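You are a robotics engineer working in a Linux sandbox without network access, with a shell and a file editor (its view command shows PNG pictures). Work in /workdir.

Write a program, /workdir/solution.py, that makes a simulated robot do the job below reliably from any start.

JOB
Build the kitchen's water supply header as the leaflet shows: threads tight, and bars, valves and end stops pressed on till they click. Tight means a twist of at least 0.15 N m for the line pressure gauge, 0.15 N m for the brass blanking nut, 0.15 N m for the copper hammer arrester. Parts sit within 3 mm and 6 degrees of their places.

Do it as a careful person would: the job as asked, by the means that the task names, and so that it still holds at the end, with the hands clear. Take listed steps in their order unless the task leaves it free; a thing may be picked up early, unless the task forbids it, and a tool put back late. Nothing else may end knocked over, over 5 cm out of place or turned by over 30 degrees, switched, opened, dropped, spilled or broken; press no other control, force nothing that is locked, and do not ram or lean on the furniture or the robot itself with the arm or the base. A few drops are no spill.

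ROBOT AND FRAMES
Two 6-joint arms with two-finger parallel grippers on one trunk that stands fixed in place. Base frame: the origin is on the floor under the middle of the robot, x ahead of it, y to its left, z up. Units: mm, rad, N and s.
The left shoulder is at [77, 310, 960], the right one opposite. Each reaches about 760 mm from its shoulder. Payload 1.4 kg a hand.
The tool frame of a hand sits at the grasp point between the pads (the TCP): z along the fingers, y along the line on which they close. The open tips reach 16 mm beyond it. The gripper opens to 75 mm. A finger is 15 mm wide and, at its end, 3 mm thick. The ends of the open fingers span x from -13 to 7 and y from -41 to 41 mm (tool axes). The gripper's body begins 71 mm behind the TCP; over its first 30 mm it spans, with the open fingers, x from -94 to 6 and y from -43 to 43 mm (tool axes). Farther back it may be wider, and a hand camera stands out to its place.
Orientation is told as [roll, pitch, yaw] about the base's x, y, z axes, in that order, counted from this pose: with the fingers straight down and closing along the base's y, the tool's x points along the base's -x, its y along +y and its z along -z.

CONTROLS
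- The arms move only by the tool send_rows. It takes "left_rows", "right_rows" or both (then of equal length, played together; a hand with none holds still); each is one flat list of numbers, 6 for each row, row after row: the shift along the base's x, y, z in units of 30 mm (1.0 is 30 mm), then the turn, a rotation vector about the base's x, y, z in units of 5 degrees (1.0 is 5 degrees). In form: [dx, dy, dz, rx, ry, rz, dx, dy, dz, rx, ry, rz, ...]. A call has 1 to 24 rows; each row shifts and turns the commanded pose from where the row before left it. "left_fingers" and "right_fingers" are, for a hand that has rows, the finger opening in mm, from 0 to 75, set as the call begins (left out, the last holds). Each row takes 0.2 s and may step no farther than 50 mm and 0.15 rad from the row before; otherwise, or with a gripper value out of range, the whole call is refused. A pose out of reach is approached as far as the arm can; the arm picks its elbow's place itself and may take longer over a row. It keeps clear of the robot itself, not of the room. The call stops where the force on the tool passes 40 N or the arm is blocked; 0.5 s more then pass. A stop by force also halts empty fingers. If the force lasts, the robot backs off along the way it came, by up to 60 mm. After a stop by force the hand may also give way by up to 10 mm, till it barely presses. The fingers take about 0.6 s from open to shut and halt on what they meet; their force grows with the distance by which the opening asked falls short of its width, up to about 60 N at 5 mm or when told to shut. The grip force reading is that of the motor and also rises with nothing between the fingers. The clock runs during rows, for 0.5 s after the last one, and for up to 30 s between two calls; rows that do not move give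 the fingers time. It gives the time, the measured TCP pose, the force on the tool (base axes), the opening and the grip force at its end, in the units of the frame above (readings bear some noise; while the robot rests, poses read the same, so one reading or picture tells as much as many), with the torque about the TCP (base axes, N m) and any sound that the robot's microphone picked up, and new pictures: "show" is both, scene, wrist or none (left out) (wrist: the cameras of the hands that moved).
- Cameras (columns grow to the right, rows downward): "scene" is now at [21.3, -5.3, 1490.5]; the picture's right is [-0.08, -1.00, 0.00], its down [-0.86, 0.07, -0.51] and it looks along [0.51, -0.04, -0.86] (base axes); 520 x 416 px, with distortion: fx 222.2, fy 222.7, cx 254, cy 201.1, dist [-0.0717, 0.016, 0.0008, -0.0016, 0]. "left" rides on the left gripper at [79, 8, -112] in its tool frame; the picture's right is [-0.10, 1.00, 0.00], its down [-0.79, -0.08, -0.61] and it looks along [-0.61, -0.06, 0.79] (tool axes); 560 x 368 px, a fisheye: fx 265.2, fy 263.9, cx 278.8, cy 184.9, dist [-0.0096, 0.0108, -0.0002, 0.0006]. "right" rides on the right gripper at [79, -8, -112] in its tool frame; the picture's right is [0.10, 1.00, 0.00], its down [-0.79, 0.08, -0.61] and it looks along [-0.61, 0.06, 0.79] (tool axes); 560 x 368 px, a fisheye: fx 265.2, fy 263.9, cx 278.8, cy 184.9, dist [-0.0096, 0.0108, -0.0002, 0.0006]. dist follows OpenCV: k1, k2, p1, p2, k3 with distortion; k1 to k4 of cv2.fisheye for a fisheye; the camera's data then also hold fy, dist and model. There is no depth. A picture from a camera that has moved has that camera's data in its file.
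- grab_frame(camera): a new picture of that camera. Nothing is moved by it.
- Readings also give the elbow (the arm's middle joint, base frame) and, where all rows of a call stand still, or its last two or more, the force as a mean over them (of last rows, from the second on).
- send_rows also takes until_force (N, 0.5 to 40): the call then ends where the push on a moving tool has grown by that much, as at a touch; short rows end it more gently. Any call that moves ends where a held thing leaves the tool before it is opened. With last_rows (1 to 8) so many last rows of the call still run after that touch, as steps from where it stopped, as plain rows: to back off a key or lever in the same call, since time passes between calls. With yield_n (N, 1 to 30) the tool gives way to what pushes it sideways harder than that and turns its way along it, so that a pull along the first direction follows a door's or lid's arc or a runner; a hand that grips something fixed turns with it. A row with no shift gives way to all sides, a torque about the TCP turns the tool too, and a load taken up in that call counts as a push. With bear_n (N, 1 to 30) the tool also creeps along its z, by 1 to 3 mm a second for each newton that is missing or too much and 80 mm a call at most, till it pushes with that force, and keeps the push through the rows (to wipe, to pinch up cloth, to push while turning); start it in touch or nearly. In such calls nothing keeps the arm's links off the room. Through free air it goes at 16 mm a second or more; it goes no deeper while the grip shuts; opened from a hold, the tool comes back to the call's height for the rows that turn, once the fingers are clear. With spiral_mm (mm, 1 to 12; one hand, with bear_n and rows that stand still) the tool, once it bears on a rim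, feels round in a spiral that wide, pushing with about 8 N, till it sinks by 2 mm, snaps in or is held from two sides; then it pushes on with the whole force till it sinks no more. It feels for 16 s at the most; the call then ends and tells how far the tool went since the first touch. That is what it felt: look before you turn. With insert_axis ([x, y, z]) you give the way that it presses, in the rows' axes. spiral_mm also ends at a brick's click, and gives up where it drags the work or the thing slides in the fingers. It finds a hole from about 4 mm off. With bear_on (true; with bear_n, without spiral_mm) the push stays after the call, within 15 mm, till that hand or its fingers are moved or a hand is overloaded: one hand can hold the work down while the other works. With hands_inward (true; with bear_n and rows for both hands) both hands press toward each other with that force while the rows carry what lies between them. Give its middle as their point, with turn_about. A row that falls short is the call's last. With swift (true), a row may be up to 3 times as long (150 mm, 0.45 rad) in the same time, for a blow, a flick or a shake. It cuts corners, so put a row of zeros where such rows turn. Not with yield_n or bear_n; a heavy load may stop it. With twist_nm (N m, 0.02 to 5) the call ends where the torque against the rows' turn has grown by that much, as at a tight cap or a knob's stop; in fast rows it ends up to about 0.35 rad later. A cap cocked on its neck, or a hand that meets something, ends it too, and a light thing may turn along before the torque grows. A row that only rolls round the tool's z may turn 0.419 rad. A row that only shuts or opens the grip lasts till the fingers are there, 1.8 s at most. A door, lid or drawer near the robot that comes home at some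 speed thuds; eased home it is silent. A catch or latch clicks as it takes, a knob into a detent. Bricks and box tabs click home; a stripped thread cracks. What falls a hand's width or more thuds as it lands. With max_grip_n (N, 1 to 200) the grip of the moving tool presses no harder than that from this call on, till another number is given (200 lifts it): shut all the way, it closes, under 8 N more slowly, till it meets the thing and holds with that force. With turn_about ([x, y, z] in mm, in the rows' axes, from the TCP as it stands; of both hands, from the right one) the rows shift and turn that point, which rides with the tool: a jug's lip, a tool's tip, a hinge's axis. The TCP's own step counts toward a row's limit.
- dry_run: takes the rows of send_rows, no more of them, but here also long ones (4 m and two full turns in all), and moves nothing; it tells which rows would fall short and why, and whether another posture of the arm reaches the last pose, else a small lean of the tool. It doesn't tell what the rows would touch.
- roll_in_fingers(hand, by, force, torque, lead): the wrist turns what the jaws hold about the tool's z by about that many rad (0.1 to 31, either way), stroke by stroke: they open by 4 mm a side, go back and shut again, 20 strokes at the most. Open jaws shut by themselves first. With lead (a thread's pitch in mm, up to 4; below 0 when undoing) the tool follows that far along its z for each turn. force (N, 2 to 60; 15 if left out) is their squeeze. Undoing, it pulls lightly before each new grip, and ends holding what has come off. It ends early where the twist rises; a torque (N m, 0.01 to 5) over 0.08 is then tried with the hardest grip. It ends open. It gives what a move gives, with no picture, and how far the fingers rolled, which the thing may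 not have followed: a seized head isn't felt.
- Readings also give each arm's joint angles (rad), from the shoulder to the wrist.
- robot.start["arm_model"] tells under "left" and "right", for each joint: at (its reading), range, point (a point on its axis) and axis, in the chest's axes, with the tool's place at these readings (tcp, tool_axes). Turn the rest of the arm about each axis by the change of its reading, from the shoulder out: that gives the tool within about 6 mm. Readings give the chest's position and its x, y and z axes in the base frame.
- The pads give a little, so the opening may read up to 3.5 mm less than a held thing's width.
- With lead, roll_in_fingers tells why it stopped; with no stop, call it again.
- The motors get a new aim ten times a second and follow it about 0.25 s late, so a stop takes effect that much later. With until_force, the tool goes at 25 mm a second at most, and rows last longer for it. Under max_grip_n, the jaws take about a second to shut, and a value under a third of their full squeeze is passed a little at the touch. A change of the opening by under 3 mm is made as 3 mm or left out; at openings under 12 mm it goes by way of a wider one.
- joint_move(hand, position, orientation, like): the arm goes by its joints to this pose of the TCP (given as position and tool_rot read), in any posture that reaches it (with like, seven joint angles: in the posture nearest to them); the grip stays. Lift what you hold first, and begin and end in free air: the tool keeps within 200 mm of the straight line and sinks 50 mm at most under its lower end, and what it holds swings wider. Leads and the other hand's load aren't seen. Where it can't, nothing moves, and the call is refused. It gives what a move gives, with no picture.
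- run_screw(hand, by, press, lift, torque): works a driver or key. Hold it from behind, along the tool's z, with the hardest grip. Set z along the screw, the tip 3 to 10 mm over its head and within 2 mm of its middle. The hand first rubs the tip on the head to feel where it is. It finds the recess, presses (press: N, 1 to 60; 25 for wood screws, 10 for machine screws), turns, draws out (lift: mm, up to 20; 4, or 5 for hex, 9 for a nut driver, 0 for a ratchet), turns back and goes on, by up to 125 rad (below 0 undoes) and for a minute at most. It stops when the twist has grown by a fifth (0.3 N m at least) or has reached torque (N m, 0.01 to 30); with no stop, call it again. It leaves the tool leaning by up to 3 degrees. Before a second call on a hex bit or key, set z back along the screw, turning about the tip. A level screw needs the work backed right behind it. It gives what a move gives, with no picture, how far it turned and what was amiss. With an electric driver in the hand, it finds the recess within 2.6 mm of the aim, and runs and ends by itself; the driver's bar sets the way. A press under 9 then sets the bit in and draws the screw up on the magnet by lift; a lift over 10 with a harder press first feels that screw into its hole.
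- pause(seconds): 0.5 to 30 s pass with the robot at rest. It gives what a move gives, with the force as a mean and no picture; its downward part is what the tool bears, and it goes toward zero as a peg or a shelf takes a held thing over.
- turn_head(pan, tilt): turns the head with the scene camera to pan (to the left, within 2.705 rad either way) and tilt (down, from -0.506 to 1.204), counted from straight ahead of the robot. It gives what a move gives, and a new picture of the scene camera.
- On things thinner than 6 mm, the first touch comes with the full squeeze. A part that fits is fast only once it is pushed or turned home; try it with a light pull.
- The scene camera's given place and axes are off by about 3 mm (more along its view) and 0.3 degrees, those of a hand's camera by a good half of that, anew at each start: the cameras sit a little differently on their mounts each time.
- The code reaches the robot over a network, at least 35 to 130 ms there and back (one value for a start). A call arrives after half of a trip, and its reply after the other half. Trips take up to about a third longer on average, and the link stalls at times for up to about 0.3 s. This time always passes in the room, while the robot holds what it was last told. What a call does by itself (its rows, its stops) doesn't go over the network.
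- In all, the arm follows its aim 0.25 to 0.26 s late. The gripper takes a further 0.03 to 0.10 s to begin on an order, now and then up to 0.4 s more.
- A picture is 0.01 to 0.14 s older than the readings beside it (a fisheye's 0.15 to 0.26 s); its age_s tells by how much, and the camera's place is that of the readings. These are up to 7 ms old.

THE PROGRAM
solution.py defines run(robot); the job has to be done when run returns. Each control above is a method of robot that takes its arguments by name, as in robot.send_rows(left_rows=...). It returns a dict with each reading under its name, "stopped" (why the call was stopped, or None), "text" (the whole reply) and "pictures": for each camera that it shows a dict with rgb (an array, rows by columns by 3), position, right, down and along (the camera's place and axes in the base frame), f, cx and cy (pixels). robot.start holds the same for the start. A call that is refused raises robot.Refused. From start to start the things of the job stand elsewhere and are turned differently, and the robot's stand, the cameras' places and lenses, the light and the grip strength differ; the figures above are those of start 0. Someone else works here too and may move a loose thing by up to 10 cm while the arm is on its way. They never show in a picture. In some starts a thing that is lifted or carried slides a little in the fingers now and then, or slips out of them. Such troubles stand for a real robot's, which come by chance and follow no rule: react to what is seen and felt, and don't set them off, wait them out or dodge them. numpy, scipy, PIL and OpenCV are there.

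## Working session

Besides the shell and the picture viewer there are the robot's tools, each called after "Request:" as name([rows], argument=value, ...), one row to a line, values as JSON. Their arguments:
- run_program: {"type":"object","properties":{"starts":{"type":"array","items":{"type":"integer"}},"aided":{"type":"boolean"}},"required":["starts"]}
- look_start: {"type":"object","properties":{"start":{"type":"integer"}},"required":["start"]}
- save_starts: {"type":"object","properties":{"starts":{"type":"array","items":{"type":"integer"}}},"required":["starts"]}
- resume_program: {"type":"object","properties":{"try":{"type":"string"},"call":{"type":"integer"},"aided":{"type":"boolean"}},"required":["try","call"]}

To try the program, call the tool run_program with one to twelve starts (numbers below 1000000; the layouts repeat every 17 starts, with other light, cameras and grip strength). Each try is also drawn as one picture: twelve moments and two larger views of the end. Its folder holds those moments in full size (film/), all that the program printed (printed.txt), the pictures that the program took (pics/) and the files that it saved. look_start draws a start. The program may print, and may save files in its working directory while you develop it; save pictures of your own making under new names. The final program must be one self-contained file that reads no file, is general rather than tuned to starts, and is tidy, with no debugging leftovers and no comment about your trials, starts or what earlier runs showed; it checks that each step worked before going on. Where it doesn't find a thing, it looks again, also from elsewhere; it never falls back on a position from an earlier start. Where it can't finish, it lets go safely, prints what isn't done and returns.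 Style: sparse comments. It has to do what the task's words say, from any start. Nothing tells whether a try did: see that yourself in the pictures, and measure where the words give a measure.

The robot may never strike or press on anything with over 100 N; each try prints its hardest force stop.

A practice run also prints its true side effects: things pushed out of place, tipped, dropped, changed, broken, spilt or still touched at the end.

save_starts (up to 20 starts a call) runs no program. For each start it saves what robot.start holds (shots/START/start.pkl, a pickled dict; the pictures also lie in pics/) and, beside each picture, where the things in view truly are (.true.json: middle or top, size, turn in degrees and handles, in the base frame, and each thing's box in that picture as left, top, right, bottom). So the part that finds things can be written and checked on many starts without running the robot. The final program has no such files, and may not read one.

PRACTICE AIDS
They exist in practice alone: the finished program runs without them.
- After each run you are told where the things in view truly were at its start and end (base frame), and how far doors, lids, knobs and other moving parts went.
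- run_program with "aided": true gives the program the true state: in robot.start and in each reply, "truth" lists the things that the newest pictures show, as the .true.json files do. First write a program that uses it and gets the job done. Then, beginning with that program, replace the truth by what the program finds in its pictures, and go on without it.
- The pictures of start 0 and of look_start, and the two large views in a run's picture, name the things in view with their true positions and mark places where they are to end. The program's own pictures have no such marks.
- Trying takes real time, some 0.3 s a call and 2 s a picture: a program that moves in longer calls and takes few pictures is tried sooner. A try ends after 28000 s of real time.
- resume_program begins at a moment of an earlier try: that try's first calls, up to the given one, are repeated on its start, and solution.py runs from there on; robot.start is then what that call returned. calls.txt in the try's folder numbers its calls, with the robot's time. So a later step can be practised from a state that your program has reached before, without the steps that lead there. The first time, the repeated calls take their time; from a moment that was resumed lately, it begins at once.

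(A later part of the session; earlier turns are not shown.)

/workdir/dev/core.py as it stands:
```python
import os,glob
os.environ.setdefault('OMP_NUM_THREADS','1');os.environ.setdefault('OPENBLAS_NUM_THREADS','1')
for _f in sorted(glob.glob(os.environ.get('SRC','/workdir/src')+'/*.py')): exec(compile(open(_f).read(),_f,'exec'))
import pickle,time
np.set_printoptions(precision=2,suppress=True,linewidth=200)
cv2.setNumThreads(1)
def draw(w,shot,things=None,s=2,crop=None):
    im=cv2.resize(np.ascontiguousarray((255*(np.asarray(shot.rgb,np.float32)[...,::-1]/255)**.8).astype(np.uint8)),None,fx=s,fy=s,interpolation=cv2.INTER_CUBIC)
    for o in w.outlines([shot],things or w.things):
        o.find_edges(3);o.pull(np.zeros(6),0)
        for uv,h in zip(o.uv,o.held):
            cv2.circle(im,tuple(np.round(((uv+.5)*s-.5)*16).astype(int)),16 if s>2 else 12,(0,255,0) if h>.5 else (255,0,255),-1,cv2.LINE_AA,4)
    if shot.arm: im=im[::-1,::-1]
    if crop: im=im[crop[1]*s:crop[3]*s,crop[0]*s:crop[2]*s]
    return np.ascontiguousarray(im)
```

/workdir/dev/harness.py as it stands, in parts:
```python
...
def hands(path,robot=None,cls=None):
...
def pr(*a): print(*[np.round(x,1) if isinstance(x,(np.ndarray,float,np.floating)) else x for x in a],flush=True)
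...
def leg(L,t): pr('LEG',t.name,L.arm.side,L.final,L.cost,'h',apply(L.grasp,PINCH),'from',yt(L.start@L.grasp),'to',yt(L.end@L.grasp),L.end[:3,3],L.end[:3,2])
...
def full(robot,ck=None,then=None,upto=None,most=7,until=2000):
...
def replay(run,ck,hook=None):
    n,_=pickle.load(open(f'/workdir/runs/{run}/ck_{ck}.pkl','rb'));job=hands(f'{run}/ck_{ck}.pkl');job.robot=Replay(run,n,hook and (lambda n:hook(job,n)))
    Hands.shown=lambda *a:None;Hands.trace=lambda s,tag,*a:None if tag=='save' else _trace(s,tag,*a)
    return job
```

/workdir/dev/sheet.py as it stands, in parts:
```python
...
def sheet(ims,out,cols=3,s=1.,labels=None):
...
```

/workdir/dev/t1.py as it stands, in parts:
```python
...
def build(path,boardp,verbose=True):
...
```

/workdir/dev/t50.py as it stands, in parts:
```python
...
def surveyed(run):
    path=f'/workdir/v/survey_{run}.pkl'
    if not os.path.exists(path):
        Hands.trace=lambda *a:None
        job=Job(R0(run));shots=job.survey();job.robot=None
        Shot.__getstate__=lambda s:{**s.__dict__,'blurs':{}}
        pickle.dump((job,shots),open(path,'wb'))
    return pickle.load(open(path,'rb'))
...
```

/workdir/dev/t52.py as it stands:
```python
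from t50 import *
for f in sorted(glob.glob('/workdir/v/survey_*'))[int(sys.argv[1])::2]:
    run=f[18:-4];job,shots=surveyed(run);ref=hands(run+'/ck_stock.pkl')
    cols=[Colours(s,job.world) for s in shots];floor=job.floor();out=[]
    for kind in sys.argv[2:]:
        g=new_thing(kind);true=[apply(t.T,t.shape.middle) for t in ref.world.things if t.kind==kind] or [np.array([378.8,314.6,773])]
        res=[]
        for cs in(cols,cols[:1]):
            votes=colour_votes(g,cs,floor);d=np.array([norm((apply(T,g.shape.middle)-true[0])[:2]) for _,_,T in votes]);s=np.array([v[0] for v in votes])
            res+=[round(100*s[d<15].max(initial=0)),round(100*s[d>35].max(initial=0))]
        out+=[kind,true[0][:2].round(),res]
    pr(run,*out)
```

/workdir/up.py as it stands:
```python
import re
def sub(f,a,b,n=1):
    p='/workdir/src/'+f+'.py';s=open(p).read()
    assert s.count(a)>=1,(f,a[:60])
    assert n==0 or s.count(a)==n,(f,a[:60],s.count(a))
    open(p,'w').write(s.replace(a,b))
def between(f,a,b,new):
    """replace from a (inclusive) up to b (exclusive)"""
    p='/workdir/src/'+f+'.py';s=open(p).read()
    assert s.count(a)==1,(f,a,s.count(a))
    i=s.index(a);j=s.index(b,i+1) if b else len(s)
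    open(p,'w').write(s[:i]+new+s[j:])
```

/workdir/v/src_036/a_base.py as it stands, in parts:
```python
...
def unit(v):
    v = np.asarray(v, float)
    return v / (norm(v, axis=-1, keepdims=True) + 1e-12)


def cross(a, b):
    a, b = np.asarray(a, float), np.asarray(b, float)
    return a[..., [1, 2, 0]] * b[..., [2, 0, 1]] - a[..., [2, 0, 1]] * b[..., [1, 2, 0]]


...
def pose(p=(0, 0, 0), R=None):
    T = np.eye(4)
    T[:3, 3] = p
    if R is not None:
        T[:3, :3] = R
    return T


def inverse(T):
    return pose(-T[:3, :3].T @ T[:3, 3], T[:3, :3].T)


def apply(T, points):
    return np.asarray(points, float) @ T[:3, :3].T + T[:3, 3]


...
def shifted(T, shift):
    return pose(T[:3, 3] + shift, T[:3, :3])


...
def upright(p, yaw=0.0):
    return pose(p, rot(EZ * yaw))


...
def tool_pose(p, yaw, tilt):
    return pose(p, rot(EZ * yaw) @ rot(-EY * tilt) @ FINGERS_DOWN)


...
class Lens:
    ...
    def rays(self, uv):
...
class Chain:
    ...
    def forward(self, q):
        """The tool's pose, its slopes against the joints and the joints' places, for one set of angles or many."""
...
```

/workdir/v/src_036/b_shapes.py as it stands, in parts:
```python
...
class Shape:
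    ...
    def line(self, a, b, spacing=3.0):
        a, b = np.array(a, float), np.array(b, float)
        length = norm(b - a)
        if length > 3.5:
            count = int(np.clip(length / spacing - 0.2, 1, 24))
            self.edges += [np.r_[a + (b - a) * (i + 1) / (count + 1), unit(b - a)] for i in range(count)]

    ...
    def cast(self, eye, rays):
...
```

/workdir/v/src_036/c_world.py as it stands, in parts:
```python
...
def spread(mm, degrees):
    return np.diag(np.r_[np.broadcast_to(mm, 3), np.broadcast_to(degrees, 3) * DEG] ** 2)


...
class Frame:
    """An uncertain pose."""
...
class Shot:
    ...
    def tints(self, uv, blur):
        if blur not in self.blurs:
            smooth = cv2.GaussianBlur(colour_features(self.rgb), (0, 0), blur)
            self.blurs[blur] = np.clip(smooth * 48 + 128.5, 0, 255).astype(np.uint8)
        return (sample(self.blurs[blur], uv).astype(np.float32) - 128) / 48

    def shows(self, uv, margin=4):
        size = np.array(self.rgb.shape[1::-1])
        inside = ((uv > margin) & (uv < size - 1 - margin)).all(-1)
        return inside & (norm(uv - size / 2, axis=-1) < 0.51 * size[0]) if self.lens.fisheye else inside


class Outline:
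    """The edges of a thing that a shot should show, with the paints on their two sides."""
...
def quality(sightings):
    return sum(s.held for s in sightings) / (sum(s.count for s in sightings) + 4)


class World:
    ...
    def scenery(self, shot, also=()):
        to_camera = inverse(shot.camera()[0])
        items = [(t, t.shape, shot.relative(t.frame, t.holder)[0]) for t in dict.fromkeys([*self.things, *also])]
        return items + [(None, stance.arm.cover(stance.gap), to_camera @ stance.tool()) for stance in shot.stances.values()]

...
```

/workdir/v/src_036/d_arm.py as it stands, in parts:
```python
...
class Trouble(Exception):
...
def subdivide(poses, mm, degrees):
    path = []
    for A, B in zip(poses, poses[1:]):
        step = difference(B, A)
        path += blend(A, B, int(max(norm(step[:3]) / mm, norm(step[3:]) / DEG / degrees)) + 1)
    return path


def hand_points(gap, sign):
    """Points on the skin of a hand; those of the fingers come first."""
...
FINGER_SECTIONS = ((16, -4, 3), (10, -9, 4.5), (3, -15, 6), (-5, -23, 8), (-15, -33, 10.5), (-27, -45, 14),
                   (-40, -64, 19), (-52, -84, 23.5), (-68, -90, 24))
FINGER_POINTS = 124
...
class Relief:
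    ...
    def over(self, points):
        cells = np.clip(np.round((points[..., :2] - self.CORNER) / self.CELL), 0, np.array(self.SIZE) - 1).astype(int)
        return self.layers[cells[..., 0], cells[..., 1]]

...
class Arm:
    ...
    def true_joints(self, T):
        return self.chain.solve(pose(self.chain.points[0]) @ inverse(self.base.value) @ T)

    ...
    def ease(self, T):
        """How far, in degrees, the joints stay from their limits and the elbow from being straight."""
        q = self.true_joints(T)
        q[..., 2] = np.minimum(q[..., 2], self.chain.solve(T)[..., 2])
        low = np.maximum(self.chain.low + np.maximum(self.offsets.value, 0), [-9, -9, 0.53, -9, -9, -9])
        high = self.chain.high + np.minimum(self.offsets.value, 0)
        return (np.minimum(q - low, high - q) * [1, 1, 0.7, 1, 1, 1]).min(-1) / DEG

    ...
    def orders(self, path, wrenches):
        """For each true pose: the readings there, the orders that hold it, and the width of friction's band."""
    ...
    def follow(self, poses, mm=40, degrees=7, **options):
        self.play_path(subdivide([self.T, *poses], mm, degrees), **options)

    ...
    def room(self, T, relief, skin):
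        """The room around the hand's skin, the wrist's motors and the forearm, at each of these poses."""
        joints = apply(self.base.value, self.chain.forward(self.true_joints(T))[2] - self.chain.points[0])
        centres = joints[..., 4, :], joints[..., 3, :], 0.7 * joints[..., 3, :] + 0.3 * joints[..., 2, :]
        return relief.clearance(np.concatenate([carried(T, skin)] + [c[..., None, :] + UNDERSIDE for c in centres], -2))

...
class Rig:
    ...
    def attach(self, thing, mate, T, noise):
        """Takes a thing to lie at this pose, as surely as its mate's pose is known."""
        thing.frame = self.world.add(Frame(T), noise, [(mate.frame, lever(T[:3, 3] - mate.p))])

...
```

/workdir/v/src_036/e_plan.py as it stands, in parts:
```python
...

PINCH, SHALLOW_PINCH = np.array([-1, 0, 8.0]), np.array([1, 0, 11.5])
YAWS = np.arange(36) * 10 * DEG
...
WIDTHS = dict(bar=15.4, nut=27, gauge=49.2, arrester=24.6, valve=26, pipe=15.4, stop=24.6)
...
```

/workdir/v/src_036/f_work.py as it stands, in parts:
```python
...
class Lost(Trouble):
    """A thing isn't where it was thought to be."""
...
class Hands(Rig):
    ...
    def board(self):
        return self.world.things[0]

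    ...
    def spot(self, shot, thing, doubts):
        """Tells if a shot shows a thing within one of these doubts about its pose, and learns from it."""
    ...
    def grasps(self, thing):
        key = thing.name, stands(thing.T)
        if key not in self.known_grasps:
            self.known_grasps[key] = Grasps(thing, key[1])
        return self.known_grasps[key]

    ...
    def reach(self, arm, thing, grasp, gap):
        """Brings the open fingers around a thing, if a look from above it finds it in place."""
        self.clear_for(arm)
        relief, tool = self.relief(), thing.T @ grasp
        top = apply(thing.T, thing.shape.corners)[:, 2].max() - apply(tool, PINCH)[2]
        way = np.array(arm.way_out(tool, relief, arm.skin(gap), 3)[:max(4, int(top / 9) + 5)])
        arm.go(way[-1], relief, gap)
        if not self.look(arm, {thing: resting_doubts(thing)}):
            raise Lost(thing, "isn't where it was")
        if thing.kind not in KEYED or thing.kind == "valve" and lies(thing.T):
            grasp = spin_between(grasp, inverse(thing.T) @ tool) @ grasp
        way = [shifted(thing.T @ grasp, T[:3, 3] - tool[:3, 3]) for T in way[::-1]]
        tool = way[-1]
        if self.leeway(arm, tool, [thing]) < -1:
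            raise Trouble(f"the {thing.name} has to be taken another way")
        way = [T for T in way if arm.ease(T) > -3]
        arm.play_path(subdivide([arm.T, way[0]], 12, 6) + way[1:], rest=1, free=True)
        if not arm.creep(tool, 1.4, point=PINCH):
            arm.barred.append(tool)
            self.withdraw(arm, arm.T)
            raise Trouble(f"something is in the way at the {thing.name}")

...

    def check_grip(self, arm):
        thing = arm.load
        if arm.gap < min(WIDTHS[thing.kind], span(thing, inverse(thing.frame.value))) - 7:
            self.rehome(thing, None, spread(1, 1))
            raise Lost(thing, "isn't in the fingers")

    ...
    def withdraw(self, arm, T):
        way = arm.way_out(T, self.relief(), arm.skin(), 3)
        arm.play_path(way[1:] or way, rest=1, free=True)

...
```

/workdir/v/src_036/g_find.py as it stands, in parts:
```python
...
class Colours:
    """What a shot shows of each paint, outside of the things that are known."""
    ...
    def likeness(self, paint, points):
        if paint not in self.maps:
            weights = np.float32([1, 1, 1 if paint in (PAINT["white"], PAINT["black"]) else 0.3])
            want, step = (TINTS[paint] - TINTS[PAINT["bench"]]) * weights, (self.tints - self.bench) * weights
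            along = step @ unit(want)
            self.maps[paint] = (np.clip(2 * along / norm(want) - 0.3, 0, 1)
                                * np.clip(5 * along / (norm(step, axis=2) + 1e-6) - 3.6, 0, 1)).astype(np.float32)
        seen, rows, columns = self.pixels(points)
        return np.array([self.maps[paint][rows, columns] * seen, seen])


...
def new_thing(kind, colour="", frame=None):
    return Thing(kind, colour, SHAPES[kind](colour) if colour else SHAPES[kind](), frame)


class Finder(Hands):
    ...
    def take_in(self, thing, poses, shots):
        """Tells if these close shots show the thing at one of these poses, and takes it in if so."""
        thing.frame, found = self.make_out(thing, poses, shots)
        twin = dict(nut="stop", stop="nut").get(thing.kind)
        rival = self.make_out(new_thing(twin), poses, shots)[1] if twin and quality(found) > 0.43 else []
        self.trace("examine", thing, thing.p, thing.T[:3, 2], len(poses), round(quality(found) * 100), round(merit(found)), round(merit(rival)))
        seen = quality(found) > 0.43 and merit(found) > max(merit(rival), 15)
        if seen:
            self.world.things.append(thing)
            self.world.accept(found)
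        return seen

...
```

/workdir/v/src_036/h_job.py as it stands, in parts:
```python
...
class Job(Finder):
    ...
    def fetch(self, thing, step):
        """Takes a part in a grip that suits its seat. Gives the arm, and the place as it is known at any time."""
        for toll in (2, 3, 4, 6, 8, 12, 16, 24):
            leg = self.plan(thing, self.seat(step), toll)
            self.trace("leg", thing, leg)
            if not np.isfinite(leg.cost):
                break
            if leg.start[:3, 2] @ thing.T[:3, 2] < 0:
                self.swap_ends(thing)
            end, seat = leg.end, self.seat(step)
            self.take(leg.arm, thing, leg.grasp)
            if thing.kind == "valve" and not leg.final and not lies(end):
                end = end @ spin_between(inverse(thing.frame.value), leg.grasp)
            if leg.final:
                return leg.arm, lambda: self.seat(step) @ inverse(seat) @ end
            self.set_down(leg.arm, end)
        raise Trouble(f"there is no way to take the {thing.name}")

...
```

```bash
cd /workdir/dev; cat > t53.py <<'E'
from t50 import *
from sheet import sheet
ims=[]
for f in sorted(glob.glob('/workdir/v/survey_*'))[2::2]:
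    run=f[18:-4];job,shots=surveyed(run);ref=hands(run+'/ck_stock.pkl');w=job.world
    G=[t for t in ref.world.things if t.kind=='gauge'];T=G[0].T if G else upright([378.8,314.6,749.3])
    g=new_thing('gauge','',Frame(T));im=np.zeros((400,800,3),np.uint8)
    for s in shots:
        c=Colours(s,w);k=4 if s.arm else 1
        uv=np.stack(np.meshgrid(np.arange(10,s.rgb.shape[1]-10,k),np.arange(10,s.rgb.shape[0]-10,k)),-1);sh=uv.shape[:2];uv=uv.reshape(-1,2);rays=s.lens.rays(uv.astype(float))
        depth,paint=np.full(len(uv),np.inf),np.full(len(uv),-1)
        for t,shape,X in w.scenery(s,[g]):
            d,p=Outline.cast(shape,X,rays);p=np.where((p==PAINT['black'])&(t is not g),-1,p);paint=np.where(d<depth,p,paint);depth=np.minimum(d,depth)
        for name,col in(('green',(0,160,0)),('black',(0,0,255)),('white',(255,200,200))):
            m=cv2.erode((paint==PAINT[name]).reshape(sh).astype(np.uint8),np.ones((2,2),np.uint8)).ravel()>0;m&=s.shows(uv)
            t=c.tints[uv[m,1],uv[m,0]]-(c.bench-TINTS[PAINT['bench']])*[0,0,1]
            x=np.clip(200+t[:,0]*400,0,399).astype(int)
            im[np.clip(200-t[:,1]*400,0,399).astype(int),x]=col;im[np.clip(400-(t[:,2]-1.4)*330,0,399).astype(int),x+400]=col
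    im[200,:400]=90;im[:,200]=90;im[:,600]=90;im[:,400]=255;ims.append(im)
sheet(ims,'/workdir/v/a.png',2,.9,['']*len(ims))
E
python3 t53.py 2>&1 | cut -c1-200
```

```text
(no output)
```

View /workdir/v/a.png

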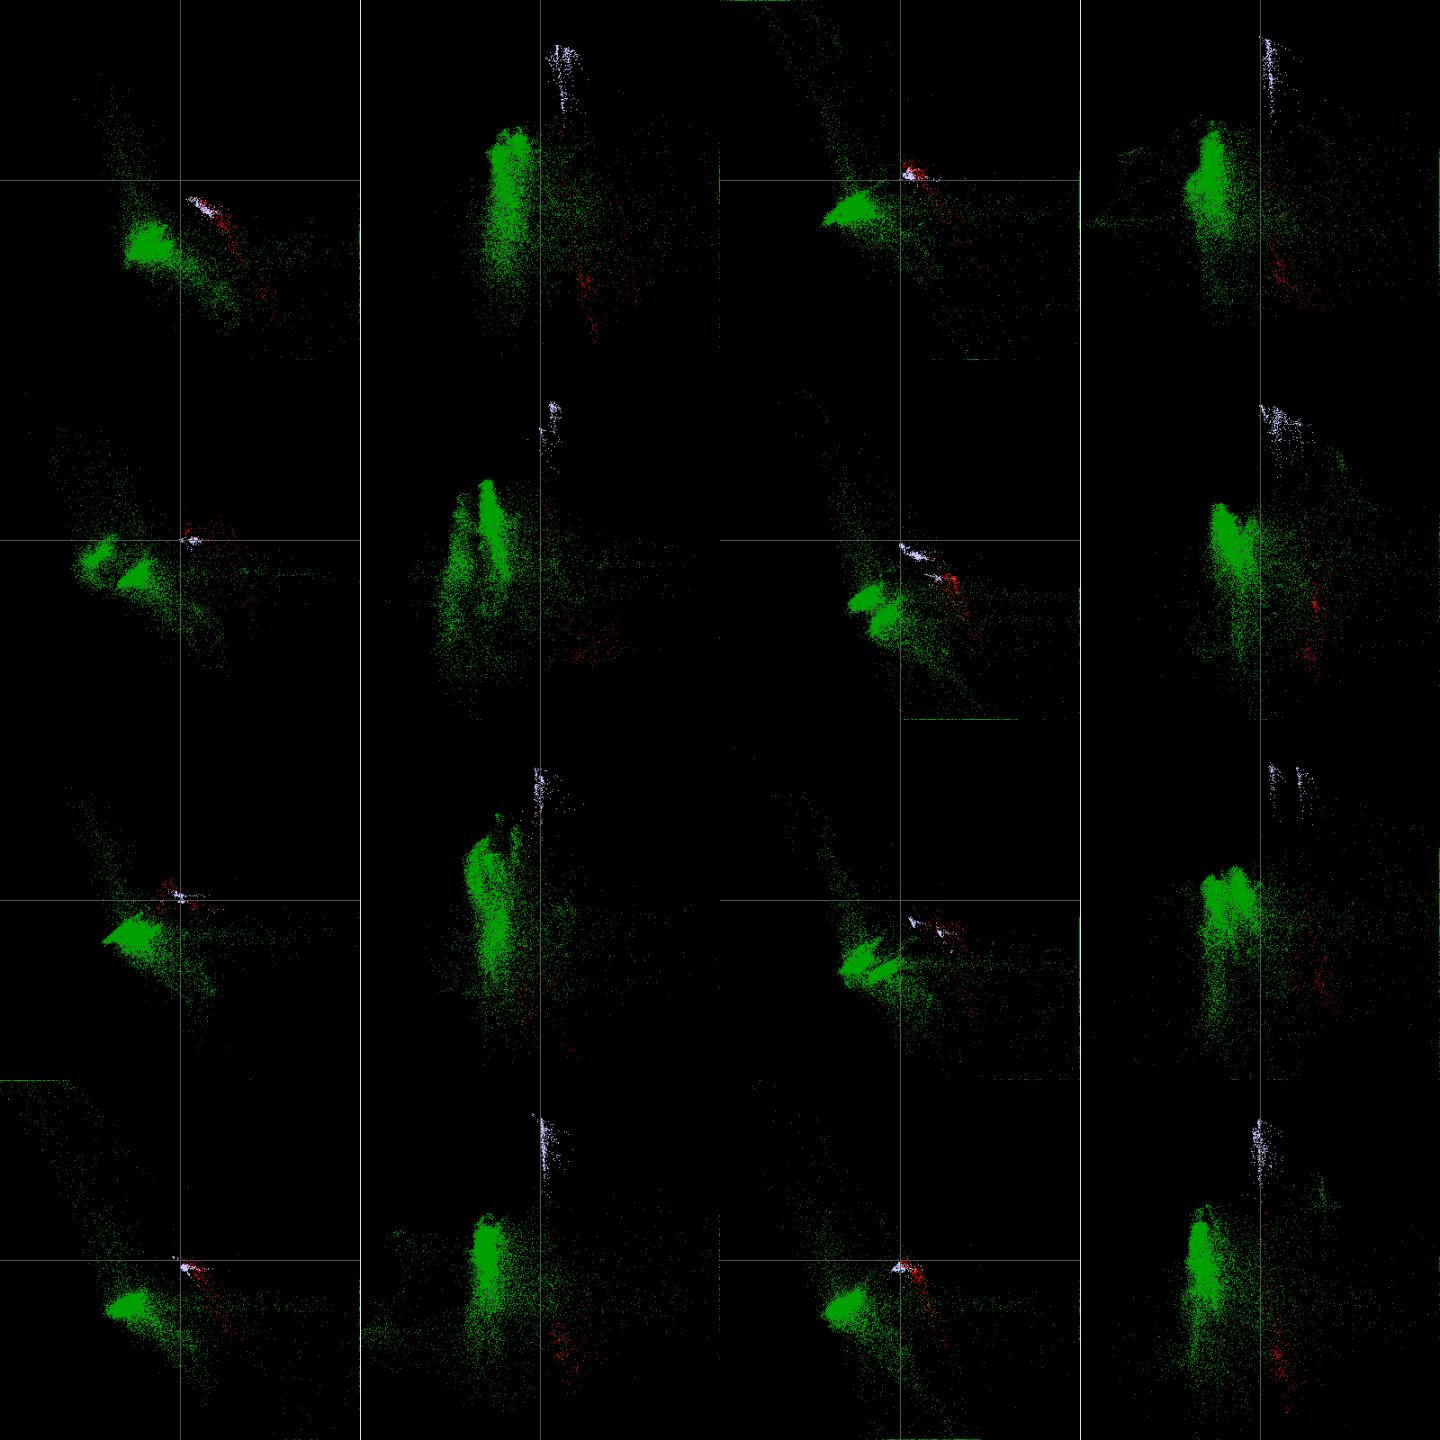

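```bash
cd /workdir; python3 - <<'E'
from up import *
sub('g_find','''            weights = np.float32([1, 1, 1 if paint in (PAINT["white"], PAINT["black"]) else 0.3])
''','''            neutral = paint in (PAINT["white"], PAINT["black"])
            weights = np.float32([1, 1, 1 if neutral else 0.3])
''')
sub('g_find','''0, 1)).astype(np.float32)
        seen, rows''','''0, 1)).astype(np.float32)
            if neutral:
                self.maps[paint] *= np.clip(2 + 13 * self.tints[..., :2].sum(-1), 0, 1)
        seen, rows''')
sub('d_arm','(-52, -84, 23.5), (-68, -90, 24))','(-50, -94, 23.5), (-68, -94, 24))')
sub('d_arm','''        joints = apply(self.base.value, self.chain.forward(self.true_joints(T))[2] - self.chain.points[0])
        centres = joints[..., 4, :], joints[..., 3, :], 0.7 * joints[..., 3, :] + 0.3 * joints[..., 2, :]
''','''        _, J, joints = self.chain.forward(self.true_joints(T))
        elbow, wrist, neck = np.moveaxis(apply(self.base.value, joints[..., 2:5, :] - self.chain.points[0]), -2, 0)
        centres = neck + 22 * J[..., 3:, 4] * self.chain.axes[4, 0], neck, wrist, 0.7 * wrist + 0.3 * elbow
''')
E
cd dev; (python3 t52.py 0 gauge & python3 t52.py 1 gauge; wait) 2>&1 | cut -c1-200; python3 - <<'E'
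from harness import *
job=hands('036_start163/ck_18.pkl')
for a in job.arms:
    pr(a.chain.axes,a.chain.points)
E
```

```text
027_start99 gauge [452. 124.] [63, 48, 62, 52]
027_start90 gauge [379. 254.] [76, 68, 66, 54]
035_start140 gauge [522. 434.] [68, 54, 59, 59]
035_start136 gauge [370. 136.] [66, 52, 67, 62]
035_start142 gauge [407. 176.] [72, 66, 67, 57]
035_start141 gauge [376. 259.] [74, 61, 64, 55]
035_start146 gauge [364. 174.] [72, 43, 67, 58]
035_start145 gauge [421. 492.] [77, 56, 56, 62]
035_start150 gauge [454. 122.] [66, 49, 63, 54]
035_start148 gauge [443. 152.] [75, 54, 63, 57]
036_start155 gauge [356. 139.] [75, 54, 67, 55]
036_start154 gauge [379. 315.] [74, 56, 67, 62]
036_start158 gauge [378. 253.] [76, 55, 66, 56]
036_start157 gauge [518. 434.] [67, 54, 57, 56]
036_start163 gauge [372. 173.] [74, 50, 67, 56]
036_start159 gauge [407. 179.] [74, 67, 67, 58]
036_start166 gauge [399. 138.] [67, 54, 66, 55]
036_start165 gauge [442. 152.] [73, 53, 64, 56]
[[ 0.  0. -1.]
 [ 0.  1.  0.]
 [ 0.  1.  0.]
 [ 0.  1.  0.]
 [ 1. -0. -0.]
 [ 0. -0.  1.]] [[ 60.1 300.1 919. ]
 [ 80.1 300.1 959.9]
 [344.  300.1 959.9]
 [404.  300.1 714.9]
 [443.6 300.1 640.9]
 [404.  300.1 605.7]]
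[[ 0.  0.  1.]
 [-0.  1.  0.]
 [-0.  1.  0.]
 [-0.  1.  0.]
 [-1. -0.  0.]
 [-0. -0. -1.]] [[  60.1 -299.9  919. ]
 [  80.1 -299.9  959.9]
 [ 344.1 -299.9  959.9]
 [ 404.1 -299.9  714.9]
 [ 443.6 -299.9  640.9]
 [ 404.1 -299.9  605.6]]
```

```bash
cd /workdir/dev; sed -i 's/round(100\*s\[d>35\].max(initial=0))\]/round(100*s[d>35].max(initial=0)),votes[np.argmax(s*(d>35))][1],(apply(votes[np.argmax(s*(d>35))][2],g.shape.middle)-job.board.p)[:2].round().tolist()]/' t52.py; (python3 t52.py 0 gauge & python3 t52.py 1 gauge; wait) 2>&1 | cut -c1-200
```

```text
027_start99 gauge [452. 124.] [63, 48, 23, [128.0, 324.0], 62, 52, 14, [-89.0, 77.0]]
027_start90 gauge [379. 254.] [76, 68, 1, [13.0, -345.0], 66, 54, 20, [-142.0, 186.0]]
035_start140 gauge [522. 434.] [68, 54, 14, [14.0, 490.0], 59, 59, 15, [10.0, 497.0]]
035_start136 gauge [370. 136.] [66, 52, 23, [114.0, 368.0], 67, 62, 16, [-130.0, 154.0]]
035_start142 gauge [407. 176.] [72, 66, 1, [-44.0, -339.0], 67, 57, 8, [-150.0, -464.0]]
035_start141 gauge [376. 259.] [74, 61, 1, [15.0, -349.0], 64, 55, 18, [-137.0, 185.0]]
035_start146 gauge [364. 174.] [72, 43, 9, [-151.0, 93.0], 67, 58, 16, [-130.0, 144.0]]
035_start145 gauge [421. 492.] [77, 56, 20, [-160.0, 474.0], 56, 62, 17, [-142.0, 465.0]]
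035_start150 gauge [454. 122.] [66, 49, 7, [-126.0, 39.0], 63, 54, 16, [-102.0, 97.0]]
035_start148 gauge [443. 152.] [75, 54, 23, [131.0, 358.0], 63, 57, 12, [-108.0, 147.0]]
036_start155 gauge [356. 139.] [75, 54, 9, [-163.0, 56.0], 67, 55, 18, [-152.0, 112.0]]
036_start154 gauge [379. 315.] [74, 56, 16, [-126.0, 325.0], 67, 62, 20, [-145.0, 348.0]]
036_start158 gauge [378. 253.] [76, 55, 1, [9.0, -338.0], 66, 56, 18, [-138.0, 186.0]]
036_start157 gauge [518. 434.] [67, 54, 15, [4.0, 507.0], 57, 56, 14, [17.0, 495.0]]
036_start163 gauge [372. 173.] [74, 50, 7, [-156.0, 92.0], 67, 56, 18, [-149.0, 155.0]]
036_start159 gauge [407. 179.] [74, 67, 3, [7.0, -339.0], 67, 58, 13, [-151.0, -472.0]]
036_start166 gauge [399. 138.] [67, 54, 23, [135.0, 343.0], 66, 55, 14, [-102.0, 91.0]]
036_start165 gauge [442. 152.] [73, 53, 23, [132.0, 357.0], 64, 56, 12, [-107.0, 147.0]]
```

```bash
cd /workdir; python3 - <<'E'
from up import *
sub('g_find','''                self.maps[paint] *= np.clip(2 + 13 * self.tints[..., :2].sum(-1), 0, 1)
''','''                greenness = -self.tints[..., 0] - np.minimum(self.tints[..., 1], 0)
                self.maps[paint] *= np.clip(2 - 13 * greenness, 0, 1)
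''')
E
cd dev; (python3 t52.py 0 gauge & python3 t52.py 1 gauge; wait) 2>&1 | cut -c1-200
```

```text
027_start99 gauge [452. 124.] [63, 44, 19, [-129.0, 112.0], 62, 52, 14, [-89.0, 77.0]]
027_start90 gauge [379. 254.] [76, 44, 7, [-147.0, 121.0], 66, 54, 20, [-142.0, 186.0]]
035_start136 gauge [370. 136.] [66, 51, 23, [114.0, 368.0], 67, 62, 16, [-130.0, 154.0]]
035_start140 gauge [522. 434.] [68, 54, 14, [14.0, 490.0], 59, 59, 15, [10.0, 497.0]]
035_start141 gauge [376. 259.] [74, 49, 9, [-143.0, 123.0], 64, 55, 18, [-137.0, 185.0]]
035_start142 gauge [407. 176.] [72, 50, 7, [-175.0, 142.0], 67, 56, 14, [-144.0, 186.0]]
035_start145 gauge [421. 492.] [77, 56, 20, [-160.0, 474.0], 56, 62, 17, [-142.0, 465.0]]
035_start146 gauge [364. 174.] [72, 43, 9, [-151.0, 93.0], 67, 58, 16, [-130.0, 144.0]]
035_start148 gauge [443. 152.] [75, 51, 23, [131.0, 353.0], 63, 57, 12, [-108.0, 147.0]]
035_start150 gauge [454. 122.] [66, 49, 7, [-126.0, 39.0], 63, 54, 16, [-102.0, 97.0]]
036_start154 gauge [379. 315.] [74, 56, 16, [-126.0, 325.0], 67, 62, 20, [-145.0, 348.0]]
036_start155 gauge [356. 139.] [75, 54, 9, [-163.0, 56.0], 67, 55, 18, [-152.0, 112.0]]
036_start157 gauge [518. 434.] [67, 54, 15, [4.0, 507.0], 57, 56, 14, [17.0, 495.0]]
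036_start158 gauge [378. 253.] [76, 46, 7, [-146.0, 123.0], 66, 56, 18, [-138.0, 186.0]]
036_start159 gauge [407. 179.] [74, 52, 24, [1.0, -324.0], 67, 56, 16, [-147.0, 196.0]]
036_start163 gauge [372. 173.] [74, 50, 7, [-156.0, 92.0], 67, 56, 18, [-149.0, 155.0]]
036_start165 gauge [442. 152.] [73, 44, 23, [127.0, 352.0], 64, 56, 12, [-107.0, 147.0]]
036_start166 gauge [399. 138.] [67, 47, 23, [130.0, 338.0], 66, 55, 14, [-102.0, 91.0]]
```

```bash
cd /workdir/runs; grep -H "examine" 02[7-9]_*/log.txt 03*/log.txt | sed -E 's/:.*examine/ /' | awk '{q=$(NF-2); if(q>=36 && q<=57) print q, $0}' | sort -n | cut -c1-150
```

```text
38 027_start91/log.txt  gauge [513.4  49.4 759.7] [ 0.9 -0.   0.4] 4 38 7 0
38 035_start140/log.txt  nut [341.5 132.4 752.7] [-0.7  0.7 -0. ] 7 38 10 0
38 036_start157/log.txt  nut [329.1 139.7 742.5] [0. 0. 1.] 7 38 12 0
39 031_start123/log.txt  nut [332.6 129.6 752.6] [-0.6  0.8 -0.1] 7 39 13 0
39 035_start150/log.txt  nut [374.1 297.6 750.1] [0.1 1.  0.1] 2 39 13 0
40 030_start21/log.txt  nut [331.7 138.6 742.1] [0. 0. 1.] 1 40 16 0
41 030_start21/log.txt  nut [331.8 138.2 741.8] [-0.  0.  1.] 7 41 17 0
42 030_start116/log.txt  nut [380.7 308.4 751.3] [-1.   0.1  0. ] 7 42 18 0
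43 031_start133/log.txt  nut [363.9 311.6 751.9] [ 1.  -0.1 -0. ] 7 43 20 0
43 036_start154/log.txt  gauge [698.2 356.2 784.6] [-0.7  0.2 -0.7] 10 43 22 0
46 031_start133/log.txt  nut [364.  311.6 751.9] [ 1.  -0.1 -0. ] 6 46 25 58
48 035_start150/log.txt  nut [364.1 307.8 751.3] [ 1.  -0.1  0. ] 7 48 28 46
52 036_start165/log.txt  nut [548.8 292.6 749.2] [-0. -0.  1.] 7 52 33 1
54 036_start165/log.txt  stop [586.2 276.3 749.5] [0. 0. 1.] 7 54 33 5
55 030_start22/log.txt  blue valve [379.3 -66.6 757.3] [-0.9  0.5 -0.1] 1 55 64 0
55 035_start150/log.txt  nut [652.  235.1 739.4] [-0.  0.  1.] 7 55 38 -1
55 036_start159/log.txt  stop [556.5 319.5 749.9] [ 0. -0.  1.] 7 55 33 8
57 031_start131/log.txt  blue valve [ 653.4 -306.1  761.8] [0. 1. 0.] 7 57 58 0
```

```bash
cd /workdir; python3 - <<'E'
from up import *
sub('g_find','if twin and quality(found) > 0.43 else','if twin and quality(found) > 0.46 else')
sub('g_find','seen = quality(found) > 0.43','seen = quality(found) > 0.46')
E
cd dev; cat > t54.py <<'E'
from harness import *
import sys
run,ck,last=sys.argv[1],sys.argv[2],int(sys.argv[3])
def hook(job,n):
    if n>last:sys.exit()
job=replay(run,ck,hook);Hands.trace=lambda *a:None
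pp=Arm.play_path;IN=[0]
def play(s,path,*a,**k):
    if IN[0]:
        reads,holds,bands=s.orders(path,np.zeros((1,6)));q0=s.q
    pp(s,path,*a,**k)
    if IN[0]:print('   ',s.rig.robot.n,s.side,'want',(reads[0]-q0)/DEG,'got',(s.q-q0)/DEG,'band',bands[0][1:4]/DEG,'miss',(s.T[:3,3]-path[0][:3,3]).round(1),round(s.unsure,2))
Arm.play_path=play
cr=Arm.creep
def creep(s,T,*a,**k):
    print('creep',(s.T[:3,3]-T[:3,3]).round(1),(s.q/DEG).round());IN[0]=1;r=cr(s,T,*a,**k);IN[0]=0;print('   ->',r);return r
Arm.creep=creep
job.build()
E
SRC=/workdir/v/src_036 python3 t54.py 036_start155 stock 140 | cut -c1-200
```

```text
creep [-1.4 -0.6 -1.5] [ -9.  32. 109.  25. 118.  62.]
    63 left want [-0.34 -0.03 -0.4   0.31 -0.39  0.03] got [-0.38 -0.02 -0.31  0.41 -0.35  0.16] band [0.42 0.23 0.23] miss [-1.  -0.2 -0.5] 0.3
   -> True
creep [ 0.3 -0.4 -2. ] [23. 56. 57. 38. 92.  7.]
    70 left want [-0.05 -0.55  0.5  -0.28 -0.13  0.1 ] got [-0.02 -0.2  -0.24  0.31 -0.08  0.32] band [0.65 0.28 0.25] miss [ 0.4 -0.6  0.2] 0.28
   -> True
creep [ 0.3  0.5 -0.2] [23. 56. 60. 34. 92.  7.]
   -> True
creep [-0.6  0.4 -0.7] [-13.  47.  81.  49.  62. -92.]
   -> True
creep [0.  1.  1.2] [ 42.  51.  63.  43. 113.  44.]
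    94 right want [-0.16 -0.08  0.26 -0.14 -0.26  0.04] got [-0.09 -0.04 -0.29  0.23 -0.25  0.03] band [0.62 0.27 0.24] miss [0.6 1.4 2.4] 0.28
    95 right want [-0.07 -0.04  0.56 -0.37 -0.01 -0.01] got [-0.08  0.02  0.6  -0.25 -0.07 -0.02] band [0.62 0.27 0.24] miss [-0.5 -0.3 -0.6] 0.25
   -> True
creep [-0.3 -0.4  0.4] [ 42.  52.  65.  41. 113.  45.]
   -> True
creep [ 0.  -0.6 -0.2] [-26.  34. 120.  -4. 110.  31.]
   -> True
creep [-0.5  2.2 -2.2] [ 30.  60.  52.  36. 101.  21.]
    118 left want [ 0.3  -0.22  0.02 -0.29 -0.03  0.12] got [-0.01 -0.59  0.19 -0.66 -0.28  0.17] band [0.6  0.26 0.25] miss [ 1.8 -0.   3.4] 0.28
    119 left want [ 0.33  0.36 -0.18  0.38  0.34 -0.05] got [ 0.3   0.31 -0.38  0.62  0.27 -0.15] band [0.6  0.26 0.25] miss [0.5 0.6 1.5] 0.25
   -> True
creep [-1.  -1.3 -3.5] [ 36.  64.  47.  40. 127.  50.]
    130 left want [-0.37 -0.8   0.89 -0.67 -0.2  -0.21] got [-0.38 -0.16 -0.88  0.36 -0.07 -0.08] band [0.59 0.25 0.24] miss [ 2.2 -1.6  2.6] 0.3
    131 left want [-0.02 -0.65  1.77 -1.03 -0.14 -0.14] got [ 0.17 -0.43  0.7  -0.27  0.    0.  ] band [0.59 0.25 0.24] miss [ 1.2 -0.9  3.1] 0.27
    132 left want [-0.03 -0.22  1.06 -0.76 -0.14 -0.15] got [ 0.05 -0.29  0.42 -0.28  0.06  0.03] band [0.59 0.25 0.24] miss [ 1.  -0.9  3.9] 0.25
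    133 left want [-0.05  0.07  0.64 -0.48 -0.2  -0.18] got [-0.12  0.02  1.74 -1.13 -0.29 -0.38] band [0.59 0.25 0.24] miss [-2.2  1.1 -5.1] 0.24
   -> False
something is in the way at the nut
creep [-3.3 -0.3  0.2] [ 24.  63.  52.  28.  50. -48.]
    139 right want [-0.09  0.34 -0.49 -0.44  0.39  0.33] got [-0.22  0.01  0.4  -1.03  0.45  0.5 ] band [0.59 0.25 0.24] miss [-0.8 -1.5 -1.3] 0.3
    140 right want [ 0.18  0.32 -0.9   0.6  -0.13 -0.16] got [-0.02  0.34 -0.83  1.02 -0.39 -0.42] band [0.59 0.25 0.24] miss [-1.3 -1.3 -0.9] 0.27
    141 right want [ 0.2  -0.01 -0.07 -0.41  0.32  0.26] got [ 0.29 -0.27  0.71 -1.15  0.63  0.36] band [0.59 0.25 0.24] miss [ 0.2 -1.1 -1.5] 0.24
   -> True
creep [ 1.3 -0.8 -2.1] [ 24.  63.  52.  27.  51. -48.]
   -> True
```

```bash
cd /workdir; cat up.py; cat >> src/e_plan.py <<'E'


def better_spots(arms, thing, grasps, board, relief):
    """The free shifts along the ground that bring a thing to where it can be gripped; the best first."""
    middle, skin, found = apply(thing.T, thing.shape.middle), apply(thing.T, thing.shape.skin), []
    for way in RING:
        level = bottom = skin[:, 2].min()
        for length in range(5, 116, 5):
            ground = relief.over(0.6 * skin + 0.4 * middle + way * length)[:, 0].max()
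            if ground > level + 4 or (middle + way * length - board.p)[0] < -190:
                break
            level = min(level, ground)
            if length in (25, 60, 115):
                T = shifted(thing.T, way * length + EZ * (level - bottom))
                found.append((min((grasps.base + grasps.around(arm, T, relief)).min() for arm in arms) + length / 40, way * length))
    return [shift for cost, shift in sorted(found, key=lambda spot: spot[0]) if cost < np.inf]


def raking(arms, thing, shift, relief, relief_without):
    """The arm and the pose behind a thing from which shut fingers can give it this shift, if any can."""
    middle, skin, way = apply(thing.T, thing.shape.middle), apply(thing.T, thing.shape.skin), unit(shift)
    behind = middle - way * ((middle - skin) @ way).max()
    places = np.array(list(itertools.product((7, 12, 18, 26), (-4, 0, 4))))
    turns = np.array([tool_pose(0, yaw, tilt * DEG) @ pose(R=rot(EX * lean * DEG)) @ pose(-TIP)
                      for yaw in YAWS[::2] for tilt in range(-48, 73, 12) for lean in range(-45, 46, 15)])
    starts = np.concatenate([pose(behind - way * back + EZ * up) @ turns for back, up in places])
    choices = []
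    for arm in arms:
        hand = hand_points(7, arm.sign)
        leeway = np.min([arm.ease(pose(step) @ starts) for step in (0, shift, EZ * 25)], 0)
        for step, around in [(0, relief)] + [(part * shift, relief_without) for part in np.linspace(1, 0.1, 10)]:
            able = leeway > 1
            leeway[able] = np.minimum(leeway[able], arm.room(pose(step) @ starts[able], around, hand))
        costs = np.where(leeway > 1, 30 / np.maximum(leeway, 1) + np.repeat(places @ [0.2, 0.3], len(turns)) + 2 * starts[:, 2, 2], np.inf)
        choices.append((costs.min(), arm, starts[costs.argmin()]))
    cost, arm, start = min(choices, key=lambda choice: choice[0])
    return (arm, start) if cost < np.inf else None
E
python3 - <<'E'
from up import *
sub('e_plan','PINCH, SHALLOW_PINCH = np.array([-1, 0, 8.0]), np.array([1, 0, 11.5])','PINCH, SHALLOW_PINCH, TIP = np.array([[-1, 0, 8], [1, 0, 11.5], [1.5, 0, 16]])')
sub('f_work','if not arm.creep(tool, 1.4, point=PINCH):','if not (arm.creep(tool, 1.4, point=PINCH) or arm.creep(tool, 2.2, 1, PINCH)):')
sub('f_work','''    def check_grip(self, arm):''','''    def rake(self, thing):
        """Draws a thing that can't be gripped where it is to a better spot."""
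        relief, without = self.relief(), self.relief([thing])
        for shift in better_spots(self.arms, thing, self.grasps(thing), self.board, without):
            choice = raking(self.arms, thing, shift, relief, without)
            if choice:
                break
        else:
            raise Trouble(f"there is no way to take the {thing.name}")
        arm, start = choice
        self.trace("rake", thing, arm.side, shift, start[:3, 3], start[:3, 2], start[:3, 1])
        self.reach(arm, thing, inverse(thing.T) @ start, 0)
        start = arm.T
        for T in subdivide([start, shifted(start, shift + 5 * unit(shift))], 20, 5):
            arm.follow([T], mm=5)
            if norm(arm.T[:3, 3] - T[:3, 3]) > 9:
                break
        self.attach(thing, thing, shifted(thing.T, (arm.T - start)[:3, 3] * [1, 1, 0]), spread(1, 1))
        self.withdraw(arm, shifted(arm.T, -4 * unit(shift)))
        raise Lost(thing, "had to be raked to another spot")

    def check_grip(self, arm):''')
sub('h_job','''            if not np.isfinite(leg.cost):
                break
''','''            if not np.isfinite(leg.cost):
                self.rake(thing)
''')
E
cd dev; cat > t55.py <<'E'
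from harness import *
import sys
ck,kind,N,out=sys.argv[1],sys.argv[2],int(sys.argv[3]),sys.argv[4]
job=hands(ck)
t=[t for t in job.parts if t.kind==kind and t not in job.fitted.values()][0];job.world.things.remove(t)
R=job.relief();rng=np.random.default_rng(0);B=job.board.p
floor=job.floor();floor=floor[(abs(floor[:,0]-B[0]+20)<135)&(abs(floor[:,1]-B[1]-(60 if kind=='stop' else -80))<240)]
on_side=pose(EZ*WIDTHS[kind]/2,rot(EY*np.pi/2))@pose(-EZ*t.shape.middle[2],rot(EZ*np.pi/2))
im=cv2.cvtColor(np.clip((R.layers[...,0]-735)*1.5,0,255).astype(np.uint8),cv2.COLOR_GRAY2BGR);im=cv2.resize(im,None,fx=4,fy=4,interpolation=0)
res=[];job.world.things.append(t);T0=time.time()
while len(res)<N:
    p=floor[rng.integers(len(floor))];T=upright(p,rng.uniform(0,7))@on_side
    P=apply(T,t.shape.corners)
    if (R.over(P)[...,0]>P[:,2]+.6).any():continue
    if rng.random()<.6:
        d=unit(cross(T[:3,2],EZ))*rng.choice([-1,1])
        for k in range(60):
            if (R.over(P+d)[...,0]>P[:,2]+.6).any() or R.over(P.mean(0)+d)[0]<p[2]-3:break
            P=P+d;T=shifted(T,d);p=p+d
    t.frame.value=T;G=job.grasps(t)
    c=min((G.base+G.around(a,T,R)).min() for a in job.arms);k=0 if c<20 else 1 if c<np.inf else 3
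    def px(p):return tuple(map(int,((p[:2]-R.CORNER)/2*4)[::-1]))
    if k==3:
        R2=job.relief()
        for s in better_spots(job.arms,t,G,job.board,R):
            if raking(job.arms,t,s,R2,R):k=2;cv2.line(im,px(p),px(p+s),(255,140,0),1);break
    res.append(k);d=T[:3,2]*t.shape.middle[2]*.5
    cv2.line(im,px(p-d),px(p+d),[(0,255,0),(0,255,255),(255,140,0),(0,0,255)][k],4)
print(np.bincount(res)/N,time.time()-T0)
cv2.imwrite(out,im[300:1150,850:2450][::-1,::-1])
E
(timeout 560 python3 t55.py 036_start154/ck_15.pkl stop 120 ../v/a.png & timeout 560 python3 t55.py 036_start159/ck_15.pkl stop 100 ../v/b.png; wait) 2>&1 | tail; cd ..; python3 -c "
import cv2,numpy as np;cv2.imwrite('v/a.png',np.vstack([cv2.imread('v/a.png'),cv2.imread('v/b.png')]))"
```

```text
import re
def sub(f,a,b,n=1):
    p='/workdir/src/'+f+'.py';s=open(p).read()
    assert s.count(a)>=1,(f,a[:60])
    assert n==0 or s.count(a)==n,(f,a[:60],s.count(a))
    open(p,'w').write(s.replace(a,b))
def between(f,a,b,new):
    """replace from a (inclusive) up to b (exclusive)"""
    p='/workdir/src/'+f+'.py';s=open(p).read()
    assert s.count(a)==1,(f,a,s.count(a))
    i=s.index(a);j=s.index(b,i+1) if b else len(s)
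    open(p,'w').write(s[:i]+new+s[j:])
[0.65 0.04 0.07 0.24] 40.60255265235901
[0.68 0.01 0.07 0.25] 69.71471452713013
```

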